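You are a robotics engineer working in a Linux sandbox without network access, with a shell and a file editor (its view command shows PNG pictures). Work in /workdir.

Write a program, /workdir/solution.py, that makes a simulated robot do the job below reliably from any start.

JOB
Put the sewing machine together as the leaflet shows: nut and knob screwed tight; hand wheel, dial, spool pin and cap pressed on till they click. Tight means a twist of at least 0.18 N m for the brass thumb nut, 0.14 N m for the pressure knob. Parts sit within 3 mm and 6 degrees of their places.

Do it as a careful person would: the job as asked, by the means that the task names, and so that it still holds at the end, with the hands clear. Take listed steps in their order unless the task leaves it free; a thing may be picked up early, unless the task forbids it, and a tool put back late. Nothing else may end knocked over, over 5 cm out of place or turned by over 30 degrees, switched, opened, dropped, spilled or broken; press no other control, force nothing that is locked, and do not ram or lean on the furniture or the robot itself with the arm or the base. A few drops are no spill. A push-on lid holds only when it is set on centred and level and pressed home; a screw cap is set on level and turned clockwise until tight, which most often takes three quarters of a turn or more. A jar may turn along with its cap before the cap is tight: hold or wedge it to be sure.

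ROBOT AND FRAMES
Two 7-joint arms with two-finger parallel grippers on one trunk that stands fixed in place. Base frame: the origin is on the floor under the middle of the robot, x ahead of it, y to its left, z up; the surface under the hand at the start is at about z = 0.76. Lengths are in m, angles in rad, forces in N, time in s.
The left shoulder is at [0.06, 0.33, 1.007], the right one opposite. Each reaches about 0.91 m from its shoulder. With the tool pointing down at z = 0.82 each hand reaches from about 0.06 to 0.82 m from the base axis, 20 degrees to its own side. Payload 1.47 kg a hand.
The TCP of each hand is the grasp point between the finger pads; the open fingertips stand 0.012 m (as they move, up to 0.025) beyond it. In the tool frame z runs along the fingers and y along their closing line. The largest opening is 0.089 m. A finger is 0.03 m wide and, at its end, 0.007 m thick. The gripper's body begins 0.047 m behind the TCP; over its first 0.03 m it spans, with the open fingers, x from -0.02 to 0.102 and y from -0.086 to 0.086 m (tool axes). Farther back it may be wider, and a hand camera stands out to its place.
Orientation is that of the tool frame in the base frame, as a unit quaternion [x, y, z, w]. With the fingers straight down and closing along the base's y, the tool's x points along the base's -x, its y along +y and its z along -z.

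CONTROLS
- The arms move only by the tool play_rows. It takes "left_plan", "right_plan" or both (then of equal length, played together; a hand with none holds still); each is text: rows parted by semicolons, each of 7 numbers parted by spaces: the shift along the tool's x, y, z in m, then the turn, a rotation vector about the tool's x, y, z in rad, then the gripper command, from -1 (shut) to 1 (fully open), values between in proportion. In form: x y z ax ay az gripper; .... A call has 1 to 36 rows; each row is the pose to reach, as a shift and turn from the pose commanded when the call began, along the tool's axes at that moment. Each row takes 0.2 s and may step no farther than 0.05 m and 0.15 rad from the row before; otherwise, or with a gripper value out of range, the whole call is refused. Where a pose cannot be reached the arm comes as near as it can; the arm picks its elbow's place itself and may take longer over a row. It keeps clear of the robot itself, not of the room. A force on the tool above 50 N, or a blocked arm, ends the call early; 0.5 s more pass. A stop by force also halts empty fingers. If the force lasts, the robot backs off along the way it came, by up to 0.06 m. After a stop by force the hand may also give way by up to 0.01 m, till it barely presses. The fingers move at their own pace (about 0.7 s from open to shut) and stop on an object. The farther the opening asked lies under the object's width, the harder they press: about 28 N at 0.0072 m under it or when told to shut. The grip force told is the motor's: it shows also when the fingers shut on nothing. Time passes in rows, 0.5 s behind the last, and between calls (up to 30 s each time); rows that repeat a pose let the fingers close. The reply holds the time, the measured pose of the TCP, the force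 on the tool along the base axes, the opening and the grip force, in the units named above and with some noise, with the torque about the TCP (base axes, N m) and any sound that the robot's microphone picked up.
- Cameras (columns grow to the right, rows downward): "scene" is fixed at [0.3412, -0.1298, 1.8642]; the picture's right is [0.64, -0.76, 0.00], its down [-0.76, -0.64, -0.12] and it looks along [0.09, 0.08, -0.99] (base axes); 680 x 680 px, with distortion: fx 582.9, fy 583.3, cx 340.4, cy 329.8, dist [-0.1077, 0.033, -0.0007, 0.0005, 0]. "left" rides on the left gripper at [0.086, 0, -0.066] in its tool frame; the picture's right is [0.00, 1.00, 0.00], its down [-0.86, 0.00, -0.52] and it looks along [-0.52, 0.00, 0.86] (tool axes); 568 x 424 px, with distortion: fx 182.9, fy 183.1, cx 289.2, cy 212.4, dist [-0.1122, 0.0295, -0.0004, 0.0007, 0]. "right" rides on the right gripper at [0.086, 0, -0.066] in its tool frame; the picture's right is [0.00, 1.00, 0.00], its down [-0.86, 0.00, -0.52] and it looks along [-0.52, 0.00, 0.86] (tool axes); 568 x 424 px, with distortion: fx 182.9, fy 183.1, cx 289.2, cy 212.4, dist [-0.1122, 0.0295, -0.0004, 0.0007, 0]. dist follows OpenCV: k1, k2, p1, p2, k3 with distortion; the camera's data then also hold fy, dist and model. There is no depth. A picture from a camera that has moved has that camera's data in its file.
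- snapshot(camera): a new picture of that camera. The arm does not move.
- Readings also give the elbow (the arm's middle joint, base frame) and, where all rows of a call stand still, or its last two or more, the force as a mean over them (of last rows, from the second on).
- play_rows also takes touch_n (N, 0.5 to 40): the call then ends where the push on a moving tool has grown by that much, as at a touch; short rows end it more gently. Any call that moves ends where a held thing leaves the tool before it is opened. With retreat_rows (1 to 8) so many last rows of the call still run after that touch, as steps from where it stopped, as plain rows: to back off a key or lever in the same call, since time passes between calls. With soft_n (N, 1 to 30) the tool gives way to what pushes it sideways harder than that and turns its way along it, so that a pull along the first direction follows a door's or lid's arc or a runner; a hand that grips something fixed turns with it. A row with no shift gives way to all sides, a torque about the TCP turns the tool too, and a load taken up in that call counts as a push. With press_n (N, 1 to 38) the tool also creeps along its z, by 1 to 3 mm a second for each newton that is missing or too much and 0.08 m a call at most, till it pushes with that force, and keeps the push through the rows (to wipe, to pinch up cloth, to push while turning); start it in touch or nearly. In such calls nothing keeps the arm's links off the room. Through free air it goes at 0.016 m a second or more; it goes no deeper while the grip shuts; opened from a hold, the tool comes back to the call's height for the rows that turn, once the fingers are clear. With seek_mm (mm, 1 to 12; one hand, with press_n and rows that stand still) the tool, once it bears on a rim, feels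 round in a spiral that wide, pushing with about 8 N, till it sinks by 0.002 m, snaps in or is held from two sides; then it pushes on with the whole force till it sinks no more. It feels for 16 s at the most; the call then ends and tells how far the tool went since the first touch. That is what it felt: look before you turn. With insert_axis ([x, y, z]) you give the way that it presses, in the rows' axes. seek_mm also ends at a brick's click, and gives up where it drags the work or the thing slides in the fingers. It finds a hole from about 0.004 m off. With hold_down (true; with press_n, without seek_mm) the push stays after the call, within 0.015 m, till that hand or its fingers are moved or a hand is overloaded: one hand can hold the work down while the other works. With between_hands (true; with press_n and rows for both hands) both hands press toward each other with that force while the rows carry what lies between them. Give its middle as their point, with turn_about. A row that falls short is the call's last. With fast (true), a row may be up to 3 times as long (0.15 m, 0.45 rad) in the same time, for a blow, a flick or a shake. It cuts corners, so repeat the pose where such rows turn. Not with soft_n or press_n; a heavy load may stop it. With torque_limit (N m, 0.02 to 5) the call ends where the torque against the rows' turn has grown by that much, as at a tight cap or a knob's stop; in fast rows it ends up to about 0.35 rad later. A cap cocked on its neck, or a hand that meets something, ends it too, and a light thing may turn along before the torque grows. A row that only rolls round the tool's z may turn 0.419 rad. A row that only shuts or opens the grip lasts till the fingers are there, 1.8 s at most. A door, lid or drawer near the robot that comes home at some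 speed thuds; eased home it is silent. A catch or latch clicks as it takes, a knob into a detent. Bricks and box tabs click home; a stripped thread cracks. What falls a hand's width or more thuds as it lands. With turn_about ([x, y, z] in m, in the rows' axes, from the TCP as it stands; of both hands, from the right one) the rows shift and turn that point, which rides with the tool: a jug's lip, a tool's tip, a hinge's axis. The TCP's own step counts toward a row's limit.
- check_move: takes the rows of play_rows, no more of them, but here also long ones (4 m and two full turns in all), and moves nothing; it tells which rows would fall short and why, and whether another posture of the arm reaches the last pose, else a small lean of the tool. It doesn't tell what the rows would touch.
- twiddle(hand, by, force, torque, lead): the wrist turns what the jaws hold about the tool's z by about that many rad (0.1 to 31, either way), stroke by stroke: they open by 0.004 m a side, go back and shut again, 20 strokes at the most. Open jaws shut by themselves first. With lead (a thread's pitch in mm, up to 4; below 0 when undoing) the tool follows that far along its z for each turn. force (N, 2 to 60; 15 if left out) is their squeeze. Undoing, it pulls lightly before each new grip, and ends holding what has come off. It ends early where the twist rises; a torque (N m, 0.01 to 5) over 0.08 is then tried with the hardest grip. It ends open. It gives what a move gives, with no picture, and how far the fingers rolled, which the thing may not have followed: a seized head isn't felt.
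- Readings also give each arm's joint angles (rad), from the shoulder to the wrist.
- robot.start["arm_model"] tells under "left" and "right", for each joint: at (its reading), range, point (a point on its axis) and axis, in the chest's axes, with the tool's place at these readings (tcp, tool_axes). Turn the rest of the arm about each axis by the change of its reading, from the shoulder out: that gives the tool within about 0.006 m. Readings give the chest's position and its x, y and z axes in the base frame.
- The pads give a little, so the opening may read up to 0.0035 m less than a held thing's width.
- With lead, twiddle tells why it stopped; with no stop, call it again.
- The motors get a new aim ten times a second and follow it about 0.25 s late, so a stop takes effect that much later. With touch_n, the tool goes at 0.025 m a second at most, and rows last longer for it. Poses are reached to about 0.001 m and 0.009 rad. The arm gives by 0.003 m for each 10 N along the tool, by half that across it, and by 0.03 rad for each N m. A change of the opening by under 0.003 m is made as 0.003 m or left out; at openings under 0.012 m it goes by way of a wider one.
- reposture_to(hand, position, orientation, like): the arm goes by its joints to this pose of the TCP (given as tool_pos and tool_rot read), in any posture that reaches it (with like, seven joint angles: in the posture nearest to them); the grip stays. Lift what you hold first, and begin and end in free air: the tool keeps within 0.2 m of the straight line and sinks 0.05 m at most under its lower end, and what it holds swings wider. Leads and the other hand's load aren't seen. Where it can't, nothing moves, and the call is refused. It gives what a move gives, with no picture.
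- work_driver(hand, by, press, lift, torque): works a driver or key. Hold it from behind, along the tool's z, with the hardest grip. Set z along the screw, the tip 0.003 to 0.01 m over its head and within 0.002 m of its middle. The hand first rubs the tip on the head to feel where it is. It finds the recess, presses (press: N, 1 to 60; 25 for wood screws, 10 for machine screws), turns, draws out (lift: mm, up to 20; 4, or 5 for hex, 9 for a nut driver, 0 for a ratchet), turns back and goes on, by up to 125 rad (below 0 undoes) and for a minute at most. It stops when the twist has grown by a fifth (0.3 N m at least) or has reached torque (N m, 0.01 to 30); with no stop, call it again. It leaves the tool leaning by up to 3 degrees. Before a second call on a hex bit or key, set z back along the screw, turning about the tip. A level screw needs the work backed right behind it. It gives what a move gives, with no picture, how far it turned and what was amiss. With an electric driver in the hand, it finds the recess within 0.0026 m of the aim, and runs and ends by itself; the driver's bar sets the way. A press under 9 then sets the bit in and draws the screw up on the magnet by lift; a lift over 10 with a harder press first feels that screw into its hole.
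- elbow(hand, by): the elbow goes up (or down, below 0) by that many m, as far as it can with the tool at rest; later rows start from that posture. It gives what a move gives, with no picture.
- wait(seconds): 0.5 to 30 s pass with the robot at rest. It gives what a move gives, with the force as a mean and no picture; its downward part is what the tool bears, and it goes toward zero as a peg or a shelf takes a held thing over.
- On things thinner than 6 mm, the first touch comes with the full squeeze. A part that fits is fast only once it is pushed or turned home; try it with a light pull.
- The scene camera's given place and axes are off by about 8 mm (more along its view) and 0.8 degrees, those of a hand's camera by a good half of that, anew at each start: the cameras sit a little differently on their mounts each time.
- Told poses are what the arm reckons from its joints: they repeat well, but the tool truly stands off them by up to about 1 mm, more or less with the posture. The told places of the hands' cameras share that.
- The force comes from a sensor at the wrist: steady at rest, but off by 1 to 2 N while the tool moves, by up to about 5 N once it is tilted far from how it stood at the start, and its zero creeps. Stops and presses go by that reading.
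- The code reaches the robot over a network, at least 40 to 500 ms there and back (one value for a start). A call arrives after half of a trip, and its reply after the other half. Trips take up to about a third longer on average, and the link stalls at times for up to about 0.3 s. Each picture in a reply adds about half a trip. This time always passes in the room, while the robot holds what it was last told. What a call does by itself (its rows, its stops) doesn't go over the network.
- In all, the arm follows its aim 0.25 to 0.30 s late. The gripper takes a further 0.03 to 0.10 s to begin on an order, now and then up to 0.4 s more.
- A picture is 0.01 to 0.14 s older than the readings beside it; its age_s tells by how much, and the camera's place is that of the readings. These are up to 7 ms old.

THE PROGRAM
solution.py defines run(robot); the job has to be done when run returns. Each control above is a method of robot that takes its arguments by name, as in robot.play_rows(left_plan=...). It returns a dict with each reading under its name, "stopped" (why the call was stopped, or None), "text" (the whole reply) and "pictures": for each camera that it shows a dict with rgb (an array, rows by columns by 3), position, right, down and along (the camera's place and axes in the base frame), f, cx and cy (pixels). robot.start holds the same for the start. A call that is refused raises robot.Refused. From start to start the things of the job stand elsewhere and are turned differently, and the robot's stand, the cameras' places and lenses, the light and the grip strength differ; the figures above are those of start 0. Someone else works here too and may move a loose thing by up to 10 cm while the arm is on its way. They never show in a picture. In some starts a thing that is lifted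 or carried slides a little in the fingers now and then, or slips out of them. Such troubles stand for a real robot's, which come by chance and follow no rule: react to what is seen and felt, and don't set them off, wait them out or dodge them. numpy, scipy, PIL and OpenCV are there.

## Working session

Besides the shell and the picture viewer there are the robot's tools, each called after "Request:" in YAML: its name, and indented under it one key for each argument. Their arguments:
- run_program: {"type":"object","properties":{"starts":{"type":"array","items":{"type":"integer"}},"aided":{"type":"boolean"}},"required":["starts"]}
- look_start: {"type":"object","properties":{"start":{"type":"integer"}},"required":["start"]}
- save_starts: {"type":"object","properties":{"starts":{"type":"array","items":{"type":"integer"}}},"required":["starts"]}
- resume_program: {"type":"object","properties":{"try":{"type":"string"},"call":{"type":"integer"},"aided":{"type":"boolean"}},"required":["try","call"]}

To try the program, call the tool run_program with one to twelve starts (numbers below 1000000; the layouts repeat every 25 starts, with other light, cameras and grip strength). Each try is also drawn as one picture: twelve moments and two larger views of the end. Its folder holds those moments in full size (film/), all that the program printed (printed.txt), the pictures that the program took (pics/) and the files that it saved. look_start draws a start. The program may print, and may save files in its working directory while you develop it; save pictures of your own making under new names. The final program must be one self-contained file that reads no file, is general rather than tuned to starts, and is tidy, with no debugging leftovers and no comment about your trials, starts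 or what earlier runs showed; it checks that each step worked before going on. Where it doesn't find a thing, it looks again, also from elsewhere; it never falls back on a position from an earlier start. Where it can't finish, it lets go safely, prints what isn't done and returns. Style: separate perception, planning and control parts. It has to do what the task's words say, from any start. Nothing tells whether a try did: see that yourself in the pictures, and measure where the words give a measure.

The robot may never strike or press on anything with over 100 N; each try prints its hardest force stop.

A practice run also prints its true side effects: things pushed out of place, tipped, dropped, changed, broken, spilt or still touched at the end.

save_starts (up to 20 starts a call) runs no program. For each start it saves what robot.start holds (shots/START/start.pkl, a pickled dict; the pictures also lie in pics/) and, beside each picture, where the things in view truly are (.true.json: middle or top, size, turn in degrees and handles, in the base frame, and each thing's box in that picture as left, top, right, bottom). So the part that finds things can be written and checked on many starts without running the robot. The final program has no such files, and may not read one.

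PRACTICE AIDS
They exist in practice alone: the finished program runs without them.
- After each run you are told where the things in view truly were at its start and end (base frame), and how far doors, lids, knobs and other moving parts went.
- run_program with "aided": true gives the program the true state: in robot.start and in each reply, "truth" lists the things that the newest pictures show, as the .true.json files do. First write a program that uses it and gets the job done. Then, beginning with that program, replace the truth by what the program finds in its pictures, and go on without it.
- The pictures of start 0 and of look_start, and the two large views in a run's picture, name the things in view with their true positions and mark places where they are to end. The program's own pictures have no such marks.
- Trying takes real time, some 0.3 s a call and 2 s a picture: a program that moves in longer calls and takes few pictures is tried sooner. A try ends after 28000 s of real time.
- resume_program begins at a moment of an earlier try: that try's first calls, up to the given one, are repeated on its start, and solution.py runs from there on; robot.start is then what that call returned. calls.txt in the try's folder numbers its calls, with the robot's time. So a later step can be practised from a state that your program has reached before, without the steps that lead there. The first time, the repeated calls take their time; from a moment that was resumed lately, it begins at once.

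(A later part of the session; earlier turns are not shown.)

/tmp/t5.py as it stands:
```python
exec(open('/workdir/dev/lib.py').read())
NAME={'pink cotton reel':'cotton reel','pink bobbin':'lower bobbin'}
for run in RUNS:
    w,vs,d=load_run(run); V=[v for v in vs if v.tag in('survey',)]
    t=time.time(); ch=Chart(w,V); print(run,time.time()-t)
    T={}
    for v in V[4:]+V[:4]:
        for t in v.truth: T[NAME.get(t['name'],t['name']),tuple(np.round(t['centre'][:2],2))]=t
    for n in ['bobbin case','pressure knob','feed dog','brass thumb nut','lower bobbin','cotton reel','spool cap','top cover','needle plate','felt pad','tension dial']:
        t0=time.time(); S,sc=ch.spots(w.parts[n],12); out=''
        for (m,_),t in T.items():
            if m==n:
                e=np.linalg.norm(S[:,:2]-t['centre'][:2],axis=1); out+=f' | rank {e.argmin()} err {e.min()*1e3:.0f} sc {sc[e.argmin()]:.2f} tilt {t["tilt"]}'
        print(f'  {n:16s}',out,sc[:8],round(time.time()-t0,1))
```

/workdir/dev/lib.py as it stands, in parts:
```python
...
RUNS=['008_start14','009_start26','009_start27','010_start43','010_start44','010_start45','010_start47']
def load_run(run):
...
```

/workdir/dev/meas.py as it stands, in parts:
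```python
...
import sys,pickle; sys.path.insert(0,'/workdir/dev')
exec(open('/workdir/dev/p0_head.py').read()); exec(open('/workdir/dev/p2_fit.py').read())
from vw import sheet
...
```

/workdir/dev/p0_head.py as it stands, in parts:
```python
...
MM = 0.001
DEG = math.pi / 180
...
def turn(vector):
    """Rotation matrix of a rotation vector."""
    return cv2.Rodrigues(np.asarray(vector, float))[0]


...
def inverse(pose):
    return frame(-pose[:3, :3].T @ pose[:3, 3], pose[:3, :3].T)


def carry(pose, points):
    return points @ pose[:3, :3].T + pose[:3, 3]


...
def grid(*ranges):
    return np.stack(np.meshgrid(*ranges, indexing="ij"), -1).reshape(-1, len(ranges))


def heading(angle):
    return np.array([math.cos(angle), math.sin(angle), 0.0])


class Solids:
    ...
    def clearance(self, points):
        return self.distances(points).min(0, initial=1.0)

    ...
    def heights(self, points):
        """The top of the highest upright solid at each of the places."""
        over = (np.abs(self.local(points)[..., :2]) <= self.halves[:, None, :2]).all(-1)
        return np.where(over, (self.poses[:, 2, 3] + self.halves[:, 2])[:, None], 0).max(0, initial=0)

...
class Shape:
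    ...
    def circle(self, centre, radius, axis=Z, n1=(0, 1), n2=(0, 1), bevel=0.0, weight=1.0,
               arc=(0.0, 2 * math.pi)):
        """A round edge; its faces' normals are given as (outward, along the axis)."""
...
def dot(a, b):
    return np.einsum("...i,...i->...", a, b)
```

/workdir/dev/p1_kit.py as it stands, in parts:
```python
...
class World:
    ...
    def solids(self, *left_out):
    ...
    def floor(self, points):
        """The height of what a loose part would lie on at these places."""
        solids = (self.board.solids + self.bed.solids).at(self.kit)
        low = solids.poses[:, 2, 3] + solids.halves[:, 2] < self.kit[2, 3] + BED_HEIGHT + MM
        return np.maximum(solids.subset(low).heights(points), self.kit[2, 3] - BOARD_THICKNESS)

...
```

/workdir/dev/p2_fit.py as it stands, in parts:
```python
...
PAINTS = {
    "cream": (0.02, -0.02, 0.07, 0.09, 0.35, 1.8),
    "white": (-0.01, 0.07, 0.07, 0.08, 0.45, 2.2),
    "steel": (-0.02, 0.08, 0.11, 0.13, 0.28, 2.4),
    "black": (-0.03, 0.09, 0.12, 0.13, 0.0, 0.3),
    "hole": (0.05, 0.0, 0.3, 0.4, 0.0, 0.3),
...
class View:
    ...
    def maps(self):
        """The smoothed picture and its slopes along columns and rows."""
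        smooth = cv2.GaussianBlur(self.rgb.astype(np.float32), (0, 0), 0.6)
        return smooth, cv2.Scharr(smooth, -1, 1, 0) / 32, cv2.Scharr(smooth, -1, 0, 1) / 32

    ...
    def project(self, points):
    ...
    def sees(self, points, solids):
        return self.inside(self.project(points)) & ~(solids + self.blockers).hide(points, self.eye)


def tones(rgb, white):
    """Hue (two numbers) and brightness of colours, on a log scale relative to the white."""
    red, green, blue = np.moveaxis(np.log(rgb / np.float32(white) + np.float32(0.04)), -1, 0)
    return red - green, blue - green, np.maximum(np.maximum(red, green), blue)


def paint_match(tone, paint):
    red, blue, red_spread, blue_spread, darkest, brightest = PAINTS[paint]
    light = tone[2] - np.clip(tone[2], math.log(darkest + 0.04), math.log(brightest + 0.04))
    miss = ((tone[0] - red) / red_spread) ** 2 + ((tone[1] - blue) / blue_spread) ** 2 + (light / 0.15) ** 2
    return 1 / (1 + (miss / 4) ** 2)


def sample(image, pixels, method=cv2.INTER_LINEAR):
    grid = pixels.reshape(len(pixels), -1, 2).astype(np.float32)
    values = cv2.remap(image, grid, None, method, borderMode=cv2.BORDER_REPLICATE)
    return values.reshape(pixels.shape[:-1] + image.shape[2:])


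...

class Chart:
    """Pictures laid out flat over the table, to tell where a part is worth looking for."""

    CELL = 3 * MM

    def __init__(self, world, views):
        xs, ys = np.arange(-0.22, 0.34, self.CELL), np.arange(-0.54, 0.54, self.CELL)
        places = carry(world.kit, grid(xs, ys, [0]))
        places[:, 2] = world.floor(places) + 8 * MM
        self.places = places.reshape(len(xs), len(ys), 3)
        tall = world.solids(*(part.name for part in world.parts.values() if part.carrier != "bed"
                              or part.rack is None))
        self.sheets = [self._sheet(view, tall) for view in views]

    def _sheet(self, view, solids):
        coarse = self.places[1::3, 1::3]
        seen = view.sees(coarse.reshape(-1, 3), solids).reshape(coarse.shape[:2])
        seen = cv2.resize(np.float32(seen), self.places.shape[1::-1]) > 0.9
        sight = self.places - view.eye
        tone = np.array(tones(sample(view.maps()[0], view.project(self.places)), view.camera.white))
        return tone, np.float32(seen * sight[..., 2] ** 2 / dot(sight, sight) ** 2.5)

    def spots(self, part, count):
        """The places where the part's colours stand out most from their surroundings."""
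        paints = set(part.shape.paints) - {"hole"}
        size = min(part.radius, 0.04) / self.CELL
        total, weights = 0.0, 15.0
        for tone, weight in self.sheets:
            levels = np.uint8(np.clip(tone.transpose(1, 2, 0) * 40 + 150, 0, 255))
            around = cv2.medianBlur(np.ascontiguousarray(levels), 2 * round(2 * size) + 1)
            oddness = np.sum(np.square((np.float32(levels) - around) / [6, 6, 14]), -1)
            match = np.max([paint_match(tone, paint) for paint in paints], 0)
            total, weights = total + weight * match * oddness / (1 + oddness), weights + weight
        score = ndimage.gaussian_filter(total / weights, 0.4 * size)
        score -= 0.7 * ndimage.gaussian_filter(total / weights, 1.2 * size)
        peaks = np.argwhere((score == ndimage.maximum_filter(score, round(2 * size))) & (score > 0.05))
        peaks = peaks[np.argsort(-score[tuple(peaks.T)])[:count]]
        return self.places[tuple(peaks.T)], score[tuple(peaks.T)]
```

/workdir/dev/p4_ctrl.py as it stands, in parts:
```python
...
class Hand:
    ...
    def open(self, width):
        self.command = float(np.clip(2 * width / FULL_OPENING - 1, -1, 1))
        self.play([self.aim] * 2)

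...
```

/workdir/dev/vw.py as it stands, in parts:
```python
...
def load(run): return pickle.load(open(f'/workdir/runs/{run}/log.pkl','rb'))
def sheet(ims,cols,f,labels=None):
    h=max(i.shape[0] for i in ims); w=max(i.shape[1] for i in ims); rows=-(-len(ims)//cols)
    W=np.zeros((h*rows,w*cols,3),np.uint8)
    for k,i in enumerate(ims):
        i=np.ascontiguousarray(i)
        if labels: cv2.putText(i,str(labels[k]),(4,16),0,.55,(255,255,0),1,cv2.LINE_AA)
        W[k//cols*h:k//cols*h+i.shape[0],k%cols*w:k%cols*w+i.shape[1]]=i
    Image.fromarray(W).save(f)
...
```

View /tmp/a.png

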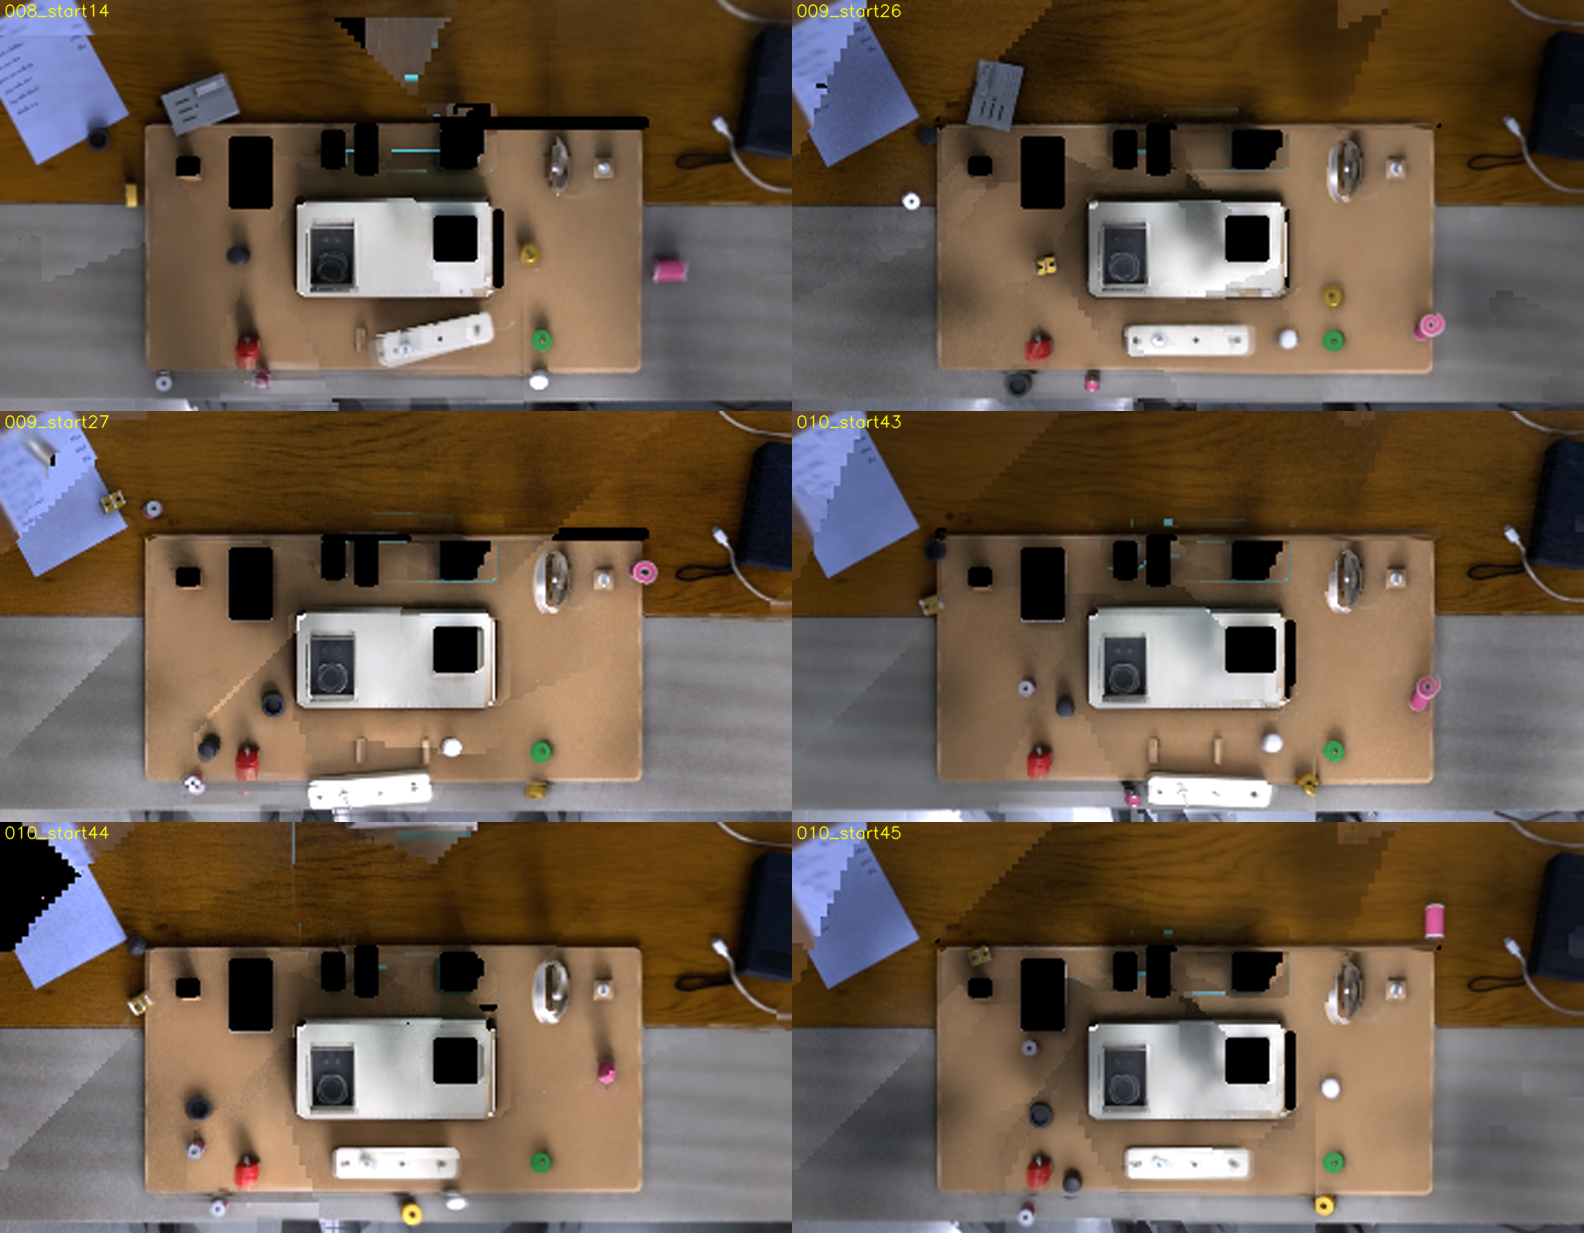

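```bash
cd /workdir/dev; python - <<'EOF'
s=open('p2_fit.py').read()
s=s[:s.index('class Chart:')]+'''class Chart:
    """Pictures merged into one flat map of the table, to tell where a part is worth looking for."""

    CELL = 3 * MM

    def __init__(self, world, views, solids):
        xs, ys = np.arange(-0.23, 0.35, self.CELL), np.arange(-0.54, 0.54, self.CELL)
        places = carry(world.kit, grid(xs, ys, [0]))
        places[:, 2] = world.floor(places) + 10 * MM
        self.places = places.reshape(len(xs), len(ys), 3)
        coarse, colours, weights = self.places[1::3, 1::3], 0.0, 1e-3
        for view in views:
            seen = view.sees(coarse.reshape(-1, 3), solids).reshape(coarse.shape[:2])
            seen = cv2.resize(np.float32(seen), self.places.shape[1::-1]) > 0.9
            sight = self.places - view.eye
            weight = (seen * sight[..., 2] ** 4 / dot(sight, sight) ** 5)[..., None]
            colours += weight * sample(view.maps()[0], view.project(self.places)) / view.camera.white
            weights += weight
        self.seen = weights[..., 0] > 20
        self.tone = np.array(tones(colours / weights, 1.0), np.float32)

    def _at(self, layers, offset):
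        return np.roll(layers, tuple(-np.round(offset[:2] / self.CELL).astype(int)), (-2, -1))

    def _stand_out(self, tone, match, inner, outer):
        """How well each place shows the paint at the inner offsets, and others at the outer ones."""
        paint = contrast = 0.0
        for a, b in zip(inner, outer):
            step = (self._at(tone, a) - self._at(self.tone, b)) / np.float32([0.14, 0.14, 0.3])[:, None, None]
            power = np.where(self._at(self.seen, b), np.square(step).sum(0), 0.7)
            paint, contrast = paint + self._at(match, a), contrast + np.log(0.08 + power / (1 + power))
        return paint / len(inner) * np.exp(contrast / len(inner))

    def spots(self, part, count):
        """The likeliest places of the part's middle."""
        paints = set(part.shape.paints) - {"hole"}
        match = np.max([paint_match(self.tone, paint) for paint in paints], 0) * self.seen
        half, rays = np.ptp(part.hull, axis=0) / 2, np.array([heading(angle) for angle in np.arange(16) * math.pi / 8])
        if part.radius < 0.03:
            blur = 0.3 * half[0] / self.CELL
            score = self._stand_out(ndimage.gaussian_filter(self.tone, (0, blur, blur)),
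                                    ndimage.gaussian_filter(match, blur), 0 * rays, (part.radius + 4 * MM) * rays)
        else:
            half = np.r_[half[[0, 2]], 0] if part.round else half
            rim = rays / np.abs(rays).max(1, keepdims=True) * half
            out = np.trunc(rim / (half + 1e-9) * 1.01) * 6 * MM
            score = np.max([self._stand_out(self.tone, match, (rim - out) @ turn(Z * yaw), (rim + out) @ turn(Z * yaw))
                            for yaw in np.arange(0, 180, 7.5) * DEG], 0)
        peaks = np.argwhere((score == ndimage.maximum_filter(score, round(1.5 * part.radius / self.CELL))) & (score > 0.1))
        peaks = peaks[np.argsort(-score[tuple(peaks.T)])[:count]]
        return self.places[tuple(peaks.T)], score[tuple(peaks.T)]
'''
open('p2_fit.py','w').write(s)
EOF
sed -i "s/ch=Chart(w,V)/ch=Chart(w,V,w.solids(*[n for n in w.parts if n!='machine arm']))/; s/in('survey',)/in('survey','cal')/; s/V\[4:\]+V\[:4\]/V[-4:]+V[-8:-4]/; s/,'felt pad','tension dial'//" /tmp/t5.py; export OMP_NUM_THREADS=1; python /tmp/t5.py
```

```text
008_start14 2.2022693157196045
  bobbin case       | rank 0 err 3 sc 1.05 tilt 1 [1.05 0.98 0.95 0.89 0.88 0.83 0.81 0.8 ] 0.0
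  pressure knob     | rank 1 err 2 sc 1.00 tilt 0 [1.05 1.   0.91 0.87 0.86 0.86 0.85 0.84] 0.0
  feed dog          | rank 3 err 8 sc 0.99 tilt 90 [1.05 1.   1.   0.99 0.98 0.93 0.92 0.89] 0.0
  brass thumb nut   | rank 0 err 5 sc 0.96 tilt 0 [0.96 0.96 0.75 0.7  0.69 0.66 0.65 0.64] 0.0
  lower bobbin      | rank 3 err 7 sc 0.93 tilt 38 | rank 6 err 65 sc 0.89 tilt 0 [1.04 1.   0.98 0.93 0.91 0.89 0.89 0.87] 0.0
  cotton reel       | rank 0 err 6 sc 1.04 tilt 90 [1.04 0.87 0.41 0.12 0.12 0.12 0.12 0.12] 0.0
  spool cap         | rank 0 err 1 sc 0.97 tilt 29 [0.97 0.96 0.91 0.88 0.81 0.76 0.76 0.74] 0.0
  top cover         | rank 0 err 2 sc 0.92 tilt 5 [0.92 0.59 0.58 0.55 0.53 0.51 0.5  0.49] 0.3
  needle plate      | rank 0 err 2 sc 1.04 tilt 7 [1.04 0.89 0.63 0.62 0.54 0.53 0.5  0.48] 0.3
009_start26 2.14044451713562
  bobbin case       | rank 4 err 1 sc 0.90 tilt 0 [0.98 0.97 0.96 0.93 0.9  0.86 0.84 0.83] 0.0
  pressure knob     | rank 0 err 4 sc 1.02 tilt 23 [1.02 0.99 0.94 0.93 0.9  0.9  0.9  0.89] 0.0
  feed dog          | rank 7 err 8 sc 0.91 tilt 0 [1.05 1.02 1.01 1.   0.97 0.94 0.93 0.91] 0.0
  brass thumb nut   | rank 0 err 1 sc 1.00 tilt 0 [1.   0.75 0.7  0.7  0.68 0.68 0.66 0.66] 0.0
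  lower bobbin      | rank 1 err 2 sc 1.02 tilt 0 | rank 5 err 5 sc 0.94 tilt 90 [1.03 1.02 0.98 0.97 0.96 0.94 0.94 0.91] 0.0
  cotton reel       | rank 2 err 8 sc 0.82 tilt 0 [0.85 0.82 0.82 0.37 0.13 0.1  0.1  0.1 ] 0.0
  spool cap         | rank 1 err 4 sc 0.98 tilt 0 [0.99 0.98 0.92 0.88 0.78 0.77 0.75 0.7 ] 0.0
  top cover         | rank 0 err 3 sc 0.93 tilt 0 [0.93 0.65 0.63 0.59 0.48 0.47 0.44 0.44] 0.2
  needle plate      | rank 0 err 4 sc 1.02 tilt 6 [1.02 0.91 0.68 0.66 0.58 0.58 0.52 0.5 ] 0.3
009_start27 1.9904656410217285
  bobbin case       | rank 0 err 2 sc 1.02 tilt 0 [1.02 0.93 0.89 0.82 0.74 0.74 0.73 0.71] 0.0
  pressure knob     | rank 1 err 1 sc 0.97 tilt 0 [1.   0.97 0.88 0.84 0.8  0.78 0.76 0.76] 0.0
  feed dog          | rank 4 err 50 sc 1.00 tilt 0 [1.05 1.04 1.02 1.01 1.   0.95 0.93 0.91] 0.0
  brass thumb nut   | rank 0 err 2 sc 1.02 tilt 51 [1.02 0.77 0.73 0.72 0.64 0.6  0.59 0.58] 0.0
  lower bobbin      | rank 3 err 4 sc 0.96 tilt 0 | rank 2 err 47 sc 1.00 tilt 0 [1.04 1.02 1.   0.96 0.95 0.9  0.88 0.85] 0.0
  cotton reel       | rank 0 err 2 sc 0.82 tilt 0 [0.82 0.78 0.4  0.38 0.19 0.12 0.11 0.11] 0.0
  spool cap         | rank 0 err 1 sc 1.01 tilt 0 [1.01 0.97 0.88 0.83 0.77 0.73 0.72 0.72] 0.0
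  top cover         | rank 0 err 2 sc 0.93 tilt 17 [0.93 0.62 0.56 0.53 0.49 0.49 0.48 0.45] 0.3
  needle plate      | rank 0 err 3 sc 1.01 tilt 0 [1.01 0.94 0.68 0.62 0.6  0.56 0.56 0.52] 0.4
010_start43 2.0563435554504395
  bobbin case       | rank 0 err 2 sc 1.04 tilt 39 [1.04 0.92 0.89 0.87 0.81 0.81 0.74 0.74] 0.0
  pressure knob     | rank 1 err 4 sc 0.98 tilt 0 [1.05 0.98 0.95 0.87 0.84 0.84 0.79 0.78] 0.0
  feed dog          | rank 8 err 173 sc 0.92 tilt 24 [1.05 1.01 1.   0.98 0.97 0.96 0.94 0.94] 0.0
  brass thumb nut   | rank 0 err 6 sc 0.92 tilt 0 [0.92 0.73 0.72 0.7  0.69 0.66 0.64 0.64] 0.0
  lower bobbin      | rank 1 err 4 sc 1.01 tilt 90 | rank 8 err 3 sc 0.92 tilt 0 [1.04 1.01 0.99 0.99 0.96 0.95 0.94 0.94] 0.0
  cotton reel       | rank 0 err 4 sc 1.03 tilt 0 [1.03 0.86 0.43 0.42 0.12 0.11 0.1  0.1 ] 0.0
  spool cap         | rank 0 err 1 sc 0.99 tilt 0 [0.99 0.92 0.87 0.86 0.86 0.82 0.81 0.8 ] 0.0
  top cover         | rank 0 err 5 sc 0.91 tilt 18 [0.91 0.82 0.63 0.59 0.59 0.57 0.52 0.52] 0.3
  needle plate      | rank 0 err 2 sc 1.01 tilt 0 [1.01 0.91 0.69 0.65 0.6  0.59 0.58 0.5 ] 0.3
010_start44 1.8917229175567627
  bobbin case       | rank 0 err 3 sc 1.03 tilt 0 [1.03 0.99 0.88 0.86 0.86 0.84 0.8  0.8 ] 0.0
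  pressure knob     | rank 2 err 3 sc 0.95 tilt 90 [1.03 0.96 0.95 0.9  0.81 0.81 0.81 0.8 ] 0.0
  feed dog          | rank 2 err 70 sc 1.02 tilt 24 [1.05 1.04 1.02 0.98 0.97 0.95 0.95 0.91] 0.0
  brass thumb nut   | rank 0 err 4 sc 1.03 tilt 0 [1.03 0.66 0.63 0.62 0.62 0.62 0.62 0.6 ] 0.0
  lower bobbin      | rank 3 err 5 sc 0.98 tilt 0 | rank 9 err 66 sc 0.86 tilt 0 [1.04 1.01 0.98 0.98 0.96 0.94 0.88 0.88] 0.0
  cotton reel       | rank 0 err 3 sc 0.98 tilt 0 [0.98 0.48 0.41 0.4  0.14 0.12 0.11 0.11] 0.0
  spool cap         | rank 1 err 5 sc 0.95 tilt 39 [0.96 0.95 0.89 0.87 0.87 0.82 0.81 0.81] 0.0
  top cover         | rank 0 err 5 sc 0.97 tilt 0 [0.97 0.63 0.59 0.56 0.55 0.54 0.52 0.48] 0.3
  needle plate      | rank 0 err 4 sc 1.00 tilt 0 [1.   0.94 0.8  0.57 0.56 0.55 0.54 0.53] 0.2
010_start45 2.1599459648132324
  bobbin case       | rank 0 err 2 sc 1.01 tilt 0 [1.01 0.97 0.92 0.81 0.78 0.77 0.77 0.77] 0.0
  pressure knob     | rank 1 err 101 sc 0.98 tilt 0 [0.99 0.98 0.9  0.87 0.86 0.8  0.8  0.79] 0.0
  feed dog          | rank 11 err 108 sc 0.90 tilt 0 [1.05 1.02 1.   1.   0.96 0.95 0.93 0.92] 0.0
  brass thumb nut   | rank 0 err 2 sc 0.98 tilt 16 [0.98 0.71 0.7  0.7  0.68 0.68 0.68 0.68] 0.0
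  lower bobbin      | rank 3 err 72 sc 0.92 tilt 0 | rank 5 err 5 sc 0.91 tilt 0 [1.03 0.99 0.93 0.92 0.92 0.91 0.9  0.9 ] 0.0
  cotton reel       | rank 0 err 1 sc 1.06 tilt 90 [1.06 0.41 0.37 0.3  0.11 0.11 0.1  0.1 ] 0.0
  spool cap         | rank 0 err 3 sc 0.99 tilt 0 [0.99 0.91 0.9  0.89 0.86 0.83 0.8  0.79] 0.0
  top cover         | rank 0 err 3 sc 0.95 tilt 0 [0.95 0.72 0.68 0.65 0.58 0.57 0.56 0.54] 0.4
  needle plate      | rank 0 err 5 sc 1.03 tilt 0 [1.03 0.96 0.71 0.71 0.57 0.54 0.54 0.54] 0.4
010_start47 2.4087207317352295
  bobbin case       | rank 0 err 1 sc 1.03 tilt 0 [1.03 1.03 0.89 0.86 0.85 0.77 0.76 0.76] 0.0
  pressure knob     | rank 4 err 6 sc 0.89 tilt 0 [1.03 1.02 0.96 0.93 0.89 0.84 0.84 0.82] 0.0
  feed dog          | rank 8 err 175 sc 0.93 tilt 0 [1.05 1.01 0.99 0.99 0.98 0.98 0.95 0.94] 0.0
  brass thumb nut   | rank 0 err 2 sc 0.93 tilt 0 [0.93 0.7  0.68 0.68 0.66 0.66 0.65 0.65] 0.0
  lower bobbin      | rank 1 err 81 sc 1.03 tilt 0 | rank 6 err 4 sc 0.96 tilt 0 [1.04 1.03 1.01 0.99 0.99 0.96 0.96 0.92] 0.0
  cotton reel       | rank 0 err 3 sc 1.05 tilt 90 [1.05 0.31 0.29 0.18 0.11 0.11 0.11 0.1 ] 0.0
  spool cap         | rank 0 err 3 sc 1.01 tilt 0 [1.01 0.93 0.92 0.88 0.82 0.79 0.79 0.78] 0.0
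  top cover         | rank 0 err 2 sc 0.97 tilt 16 [0.97 0.8  0.63 0.6  0.58 0.54 0.53 0.51] 0.4
  needle plate      | rank 0 err 0 sc 1.01 tilt 0 [1.01 0.96 0.75 0.61 0.57 0.57 0.57 0.55] 0.4
```

```bash
cd /workdir/dev; python - <<'EOF'
s=open('p2_fit.py').read()
s=s[:s.index('    def _stand_out')]+'''    def _stand_out(self, tone, match, inner, outer, mottle=0.0):
        """How well each place shows the paint at the inner offsets, and others at the outer ones."""
        paint = contrast = 0.0
        for a, b in zip(inner, outer):
            step = np.square(self._at(tone, a) - self._at(self.tone, b)).sum(0)
            power = np.where(self._at(self.seen, b), step + mottle, 0.7)
            paint, contrast = paint + self._at(match, a), contrast + np.log(0.05 + power / (1 + power))
        return paint / len(inner) * np.exp(contrast / len(inner))

    def spots(self, part, known, count):
        """The likeliest places of the part's middle, away from the known solids."""
        areas, paints = part.shape.skin[:, 6], part.shape.paints
        match = self.seen * np.max([self.paints[paint] for paint in set(paints)
                                    if areas[paints == paint].sum() > 0.25 * areas.sum()], 0)
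        half, rays = np.ptp(part.hull, axis=0) / 2, np.array([heading(angle) for angle in np.arange(16) * math.pi / 8])
        if part.radius < 0.03:
            def blurred(layers):
                return ndimage.gaussian_filter(layers, 0.3 * half[0] / self.CELL, axes=(-2, -1))
            tone = blurred(self.tone)
            mottle = np.maximum(blurred(np.square(self.tone)) - np.square(tone), 0).sum(0)
            score = self._stand_out(tone, np.sqrt(blurred(match)), 0 * rays, (part.radius + 4 * MM) * rays, 0.5 * mottle)
        else:
            half = np.r_[half[[0, 2]], 0] if part.round else half
            rim = rays / np.abs(rays).max(1, keepdims=True) * half
            out = np.trunc(rim / (half + 1e-9) * 1.01) * 6 * MM
            score = np.max([self._stand_out(self.tone, match, (rim - out) @ turn(Z * yaw), (rim + out) @ turn(Z * yaw))
                            for yaw in np.arange(0, 180, 7.5) * DEG], 0)
        peaks = (score == ndimage.maximum_filter(score, round(1.2 * part.radius / self.CELL))) & (score > 0.3)
        spots, scores = self.places[peaks], score[peaks]
        scores = scores - 0.3 * (spots[:, 2] > self.level + 0.02)
        scores[known.heights(spots) > spots[:, 2] - 8 * MM] = 0
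        order = np.argsort(-scores)[:min(count, (scores > 0.3).sum())]
        return spots[order], scores[order]
'''
s=s.replace('''        self.tone = np.array(tones(colours / weights, 1.0), np.float32)
''','''        tone = np.array(tones(colours / weights, 1.0), np.float32)
        self.paints = {paint: paint_match(tone, paint) for paint in PAINTS}
        self.tone, self.level = tone / np.float32([0.2, 0.2, 0.45])[:, None, None], world.kit[2, 3]
''')
open('p2_fit.py','w').write(s)
EOF
cat > /tmp/t5.py <<'EOF'
exec(open('/workdir/dev/lib.py').read())
NAME={'pink cotton reel':'cotton reel','pink bobbin':'lower bobbin'}
P=pickle.load(open('poses.pkl','rb'))
for run in RUNS:
    w,vs,d=load_run(run); V=[v for v in vs if v.tag in('survey','cal')]
    for r,t,n,p in P:
        if r==run and n in('top cover','needle plate'): w.parts[n].pose=p
    t=time.time(); ch=Chart(w,V,w.solids(*[n for n in w.parts if n!='machine arm'])); print(run,time.time()-t)
    T={}
    for v in V[-4:]+V[-8:-4]:
        for t in v.truth: T[NAME.get(t['name'],t['name']),tuple(np.round(t['centre'][:2],2))]=t
    for n in ['bobbin case','pressure knob','feed dog','brass thumb nut','lower bobbin','cotton reel','spool cap']:
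        t0=time.time(); S,sc=ch.spots(w.parts[n],w.solids(),12); out=''
        for (m,_),t in T.items():
            if m==n:
                e=np.linalg.norm(S[:,:2]-t['centre'][:2],axis=1); out+=f' | rank {e.argmin()} err {e.min()*1e3:.0f} sc {sc[e.argmin()]:.2f} tilt {t["tilt"]}'
        print(f'  {n:16s}',out,sc[:6])
EOF
export OMP_NUM_THREADS=1; python /tmp/t5.py; python -c "import scipy;print(scipy.__version__)"
```

```text
008_start14 1.9223272800445557
  bobbin case       | rank 0 err 3 sc 1.01 tilt 1 [1.01 0.85 0.83 0.8  0.75 0.73]
  pressure knob     | rank 0 err 243 sc 1.00 tilt 0 [1.   0.83 0.81 0.8  0.79 0.78]
  feed dog          | rank 0 err 10 sc 0.94 tilt 90 [0.94 0.93 0.82 0.77 0.75 0.74]
  brass thumb nut   | rank 1 err 5 sc 0.87 tilt 0 [0.91 0.87 0.79 0.73 0.71 0.7 ]
  lower bobbin      | rank 1 err 5 sc 0.92 tilt 38 | rank 7 err 65 sc 0.75 tilt 0 [0.99 0.92 0.9  0.86 0.86 0.83]
  cotton reel       | rank 0 err 4 sc 0.99 tilt 90 [0.99 0.88 0.33 0.33 0.33 0.32]
  spool cap         | rank 1 err 4 sc 0.87 tilt 29 [0.95 0.87 0.75 0.69 0.69 0.68]
009_start26 2.0938940048217773
  bobbin case       | rank 11 err 1 sc 0.76 tilt 0 [0.97 0.92 0.87 0.87 0.86 0.82]
  pressure knob     | rank 0 err 4 sc 0.98 tilt 23 [0.98 0.9  0.83 0.83 0.83 0.81]
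  feed dog          | rank 1 err 8 sc 0.87 tilt 0 [0.94 0.87 0.81 0.81 0.79 0.79]
  brass thumb nut   | rank 0 err 1 sc 0.92 tilt 0 [0.92 0.76 0.76 0.75 0.74 0.74]
  lower bobbin      | rank 1 err 2 sc 0.94 tilt 0 | rank 2 err 5 sc 0.93 tilt 90 [0.98 0.94 0.93 0.88 0.87 0.87]
  cotton reel       | rank 1 err 21 sc 0.86 tilt 0 [0.86 0.86 0.32 0.31 0.3  0.3 ]
  spool cap         | rank 2 err 4 sc 0.87 tilt 0 [0.93 0.92 0.87 0.74 0.72 0.7 ]
009_start27 1.9292874336242676
  bobbin case       | rank 0 err 2 sc 0.96 tilt 0 [0.96 0.89 0.8  0.8  0.79 0.77]
  pressure knob     | rank 1 err 1 sc 0.90 tilt 0 [0.93 0.9  0.79 0.79 0.79 0.78]
  feed dog          | rank 1 err 5 sc 0.82 tilt 0 [0.98 0.82 0.82 0.82 0.81 0.79]
  brass thumb nut   | rank 0 err 2 sc 0.97 tilt 51 [0.97 0.81 0.81 0.78 0.76 0.73]
  lower bobbin      | rank 1 err 6 sc 0.96 tilt 0 | rank 10 err 3 sc 0.69 tilt 0 [1.   0.96 0.93 0.91 0.81 0.77]
  cotton reel       | rank 3 err 119 sc 0.32 tilt 0 [0.62 0.35 0.33 0.32 0.32 0.31]
  spool cap         | rank 1 err 4 sc 0.93 tilt 0 [0.96 0.93 0.9  0.76 0.71 0.71]
010_start43 1.7400665283203125
  bobbin case       | rank 0 err 2 sc 1.00 tilt 39 [1.   0.88 0.84 0.84 0.8  0.8 ]
  pressure knob     | rank 1 err 4 sc 0.90 tilt 0 [0.99 0.9  0.87 0.83 0.79 0.78]
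  feed dog          | rank 5 err 8 sc 0.76 tilt 24 [0.93 0.78 0.76 0.76 0.76 0.76]
  brass thumb nut   | rank 0 err 3 sc 0.89 tilt 0 [0.89 0.79 0.77 0.76 0.76 0.76]
  lower bobbin      | rank 1 err 4 sc 0.97 tilt 90 | rank 5 err 3 sc 0.85 tilt 0 [1.   0.97 0.89 0.89 0.88 0.85]
  cotton reel       | rank 0 err 4 sc 0.98 tilt 0 [0.98 0.89 0.32 0.31 0.31]
  spool cap         | rank 1 err 2 sc 0.88 tilt 0 [0.94 0.88 0.83 0.78 0.76 0.74]
010_start44 1.8073740005493164
  bobbin case       | rank 0 err 3 sc 0.97 tilt 0 [0.97 0.92 0.92 0.87 0.82 0.81]
  pressure knob     | rank 1 err 1 sc 0.94 tilt 90 [0.95 0.94 0.88 0.88 0.83 0.79]
  feed dog          | rank 1 err 26 sc 0.77 tilt 24 [1.   0.77 0.74 0.73 0.72 0.69]
  brass thumb nut   | rank 0 err 4 sc 0.98 tilt 0 [0.98 0.72 0.71 0.69 0.68 0.67]
  lower bobbin      | rank 5 err 5 sc 0.89 tilt 0 | rank 5 err 85 sc 0.89 tilt 0 [1.   0.95 0.95 0.89 0.89 0.89]
  cotton reel       | rank 0 err 3 sc 0.97 tilt 0 [0.97 0.64 0.57 0.36 0.34 0.32]
  spool cap         | rank 6 err 5 sc 0.82 tilt 39 [0.96 0.9  0.85 0.85 0.84 0.82]
010_start45 2.405334711074829
  bobbin case       | rank 0 err 205 sc 0.87 tilt 0 [0.87 0.83 0.81 0.78 0.78 0.78]
  pressure knob     | rank 0 err 105 sc 0.89 tilt 0 [0.89 0.81 0.79 0.79 0.76 0.75]
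  feed dog          | rank 4 err 5 sc 0.77 tilt 0 [0.96 0.78 0.78 0.77 0.77 0.76]
  brass thumb nut   | rank 0 err 4 sc 0.94 tilt 16 [0.94 0.79 0.78 0.78 0.77 0.76]
  lower bobbin      | rank 9 err 74 sc 0.80 tilt 0 | rank 4 err 5 sc 0.85 tilt 0 [0.99 0.91 0.87 0.87 0.85 0.85]
  cotton reel       | rank 0 err 1 sc 1.03 tilt 90 [1.03 0.33 0.32 0.31 0.31]
  spool cap         | rank 1 err 3 sc 0.88 tilt 0 [0.93 0.88 0.78 0.76 0.74 0.74]
010_start47 1.8398723602294922
  bobbin case       | rank 0 err 1 sc 0.97 tilt 0 [0.97 0.96 0.86 0.82 0.81 0.8 ]
  pressure knob     | rank 6 err 6 sc 0.82 tilt 0 [0.95 0.93 0.88 0.88 0.85 0.84]
  feed dog          | rank 1 err 7 sc 0.81 tilt 0 [0.92 0.81 0.8  0.77 0.76 0.75]
  brass thumb nut   | rank 0 err 2 sc 0.89 tilt 0 [0.89 0.77 0.75 0.74 0.74 0.73]
  lower bobbin      | rank 11 err 44 sc 0.81 tilt 0 | rank 11 err 372 sc 0.81 tilt 0 [1.   0.95 0.91 0.89 0.89 0.89]
  cotton reel       | rank 0 err 3 sc 1.00 tilt 90 [1.   0.45 0.33 0.32 0.31 0.31]
  spool cap         | rank 2 err 3 sc 0.92 tilt 0 [0.95 0.92 0.92 0.81 0.78 0.77]
1.16.1
```

```bash
cd /workdir/dev; python - <<'EOF'
s=open('p2_fit.py').read()
s=s.replace("scores[known.heights(spots) > spots[:, 2] - 8 * MM] = 0","scores[known.clearance(spots) < 4 * MM] = 0")
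open('p2_fit.py','w').write(s)
EOF
cat > /tmp/t6.py <<'EOF'
exec(open('/workdir/dev/lib.py').read())
P=pickle.load(open('poses.pkl','rb')); ims=[]
for run in RUNS[:7]:
    if run==RUNS[3]: continue
    w,vs,d=load_run(run); V=[v for v in vs if v.tag in('survey','cal')]
    for r,t,n,p in P:
        if r==run and n in('top cover','needle plate'): w.parts[n].pose=p
    ch=Chart(w,V,w.solids(*[n for n in w.parts if n!='machine arm']))
    T=ch.tone*np.float32([.2,.2,.45])[:,None,None]; rgb=np.exp(np.stack([T[0],0*T[0],T[1]],-1)); rgb=rgb/rgb.max(-1,keepdims=True)*np.exp(T[2])[...,None]-.04
    im=np.ascontiguousarray(cv2.resize(np.uint8(np.clip(rgb*240,0,255))[::-1,::-1],None,fx=2.3,fy=2.3,interpolation=cv2.INTER_CUBIC))
    for n,col,o in(('lower bobbin',(255,0,255),0),('pressure knob',(0,255,0),1),('feed dog',(255,255,0),2)):
        S,sc=ch.spots(w.parts[n],w.solids(),8)
        for i,s in enumerate(carry(inverse(w.kit),S)):
            p=(int((.54-s[1])/.003*2.3),int((.35-s[0])/.003*2.3)); cv2.circle(im,p,10+2*o,col,1); cv2.putText(im,str(i),(p[0]+10,p[1]-8+12*o),0,.4,col)
    ims.append(im)
sheet(ims,2,'/tmp/a.png')
EOF
export OMP_NUM_THREADS=1; python /tmp/t6.py
```

```text
(no output)
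```

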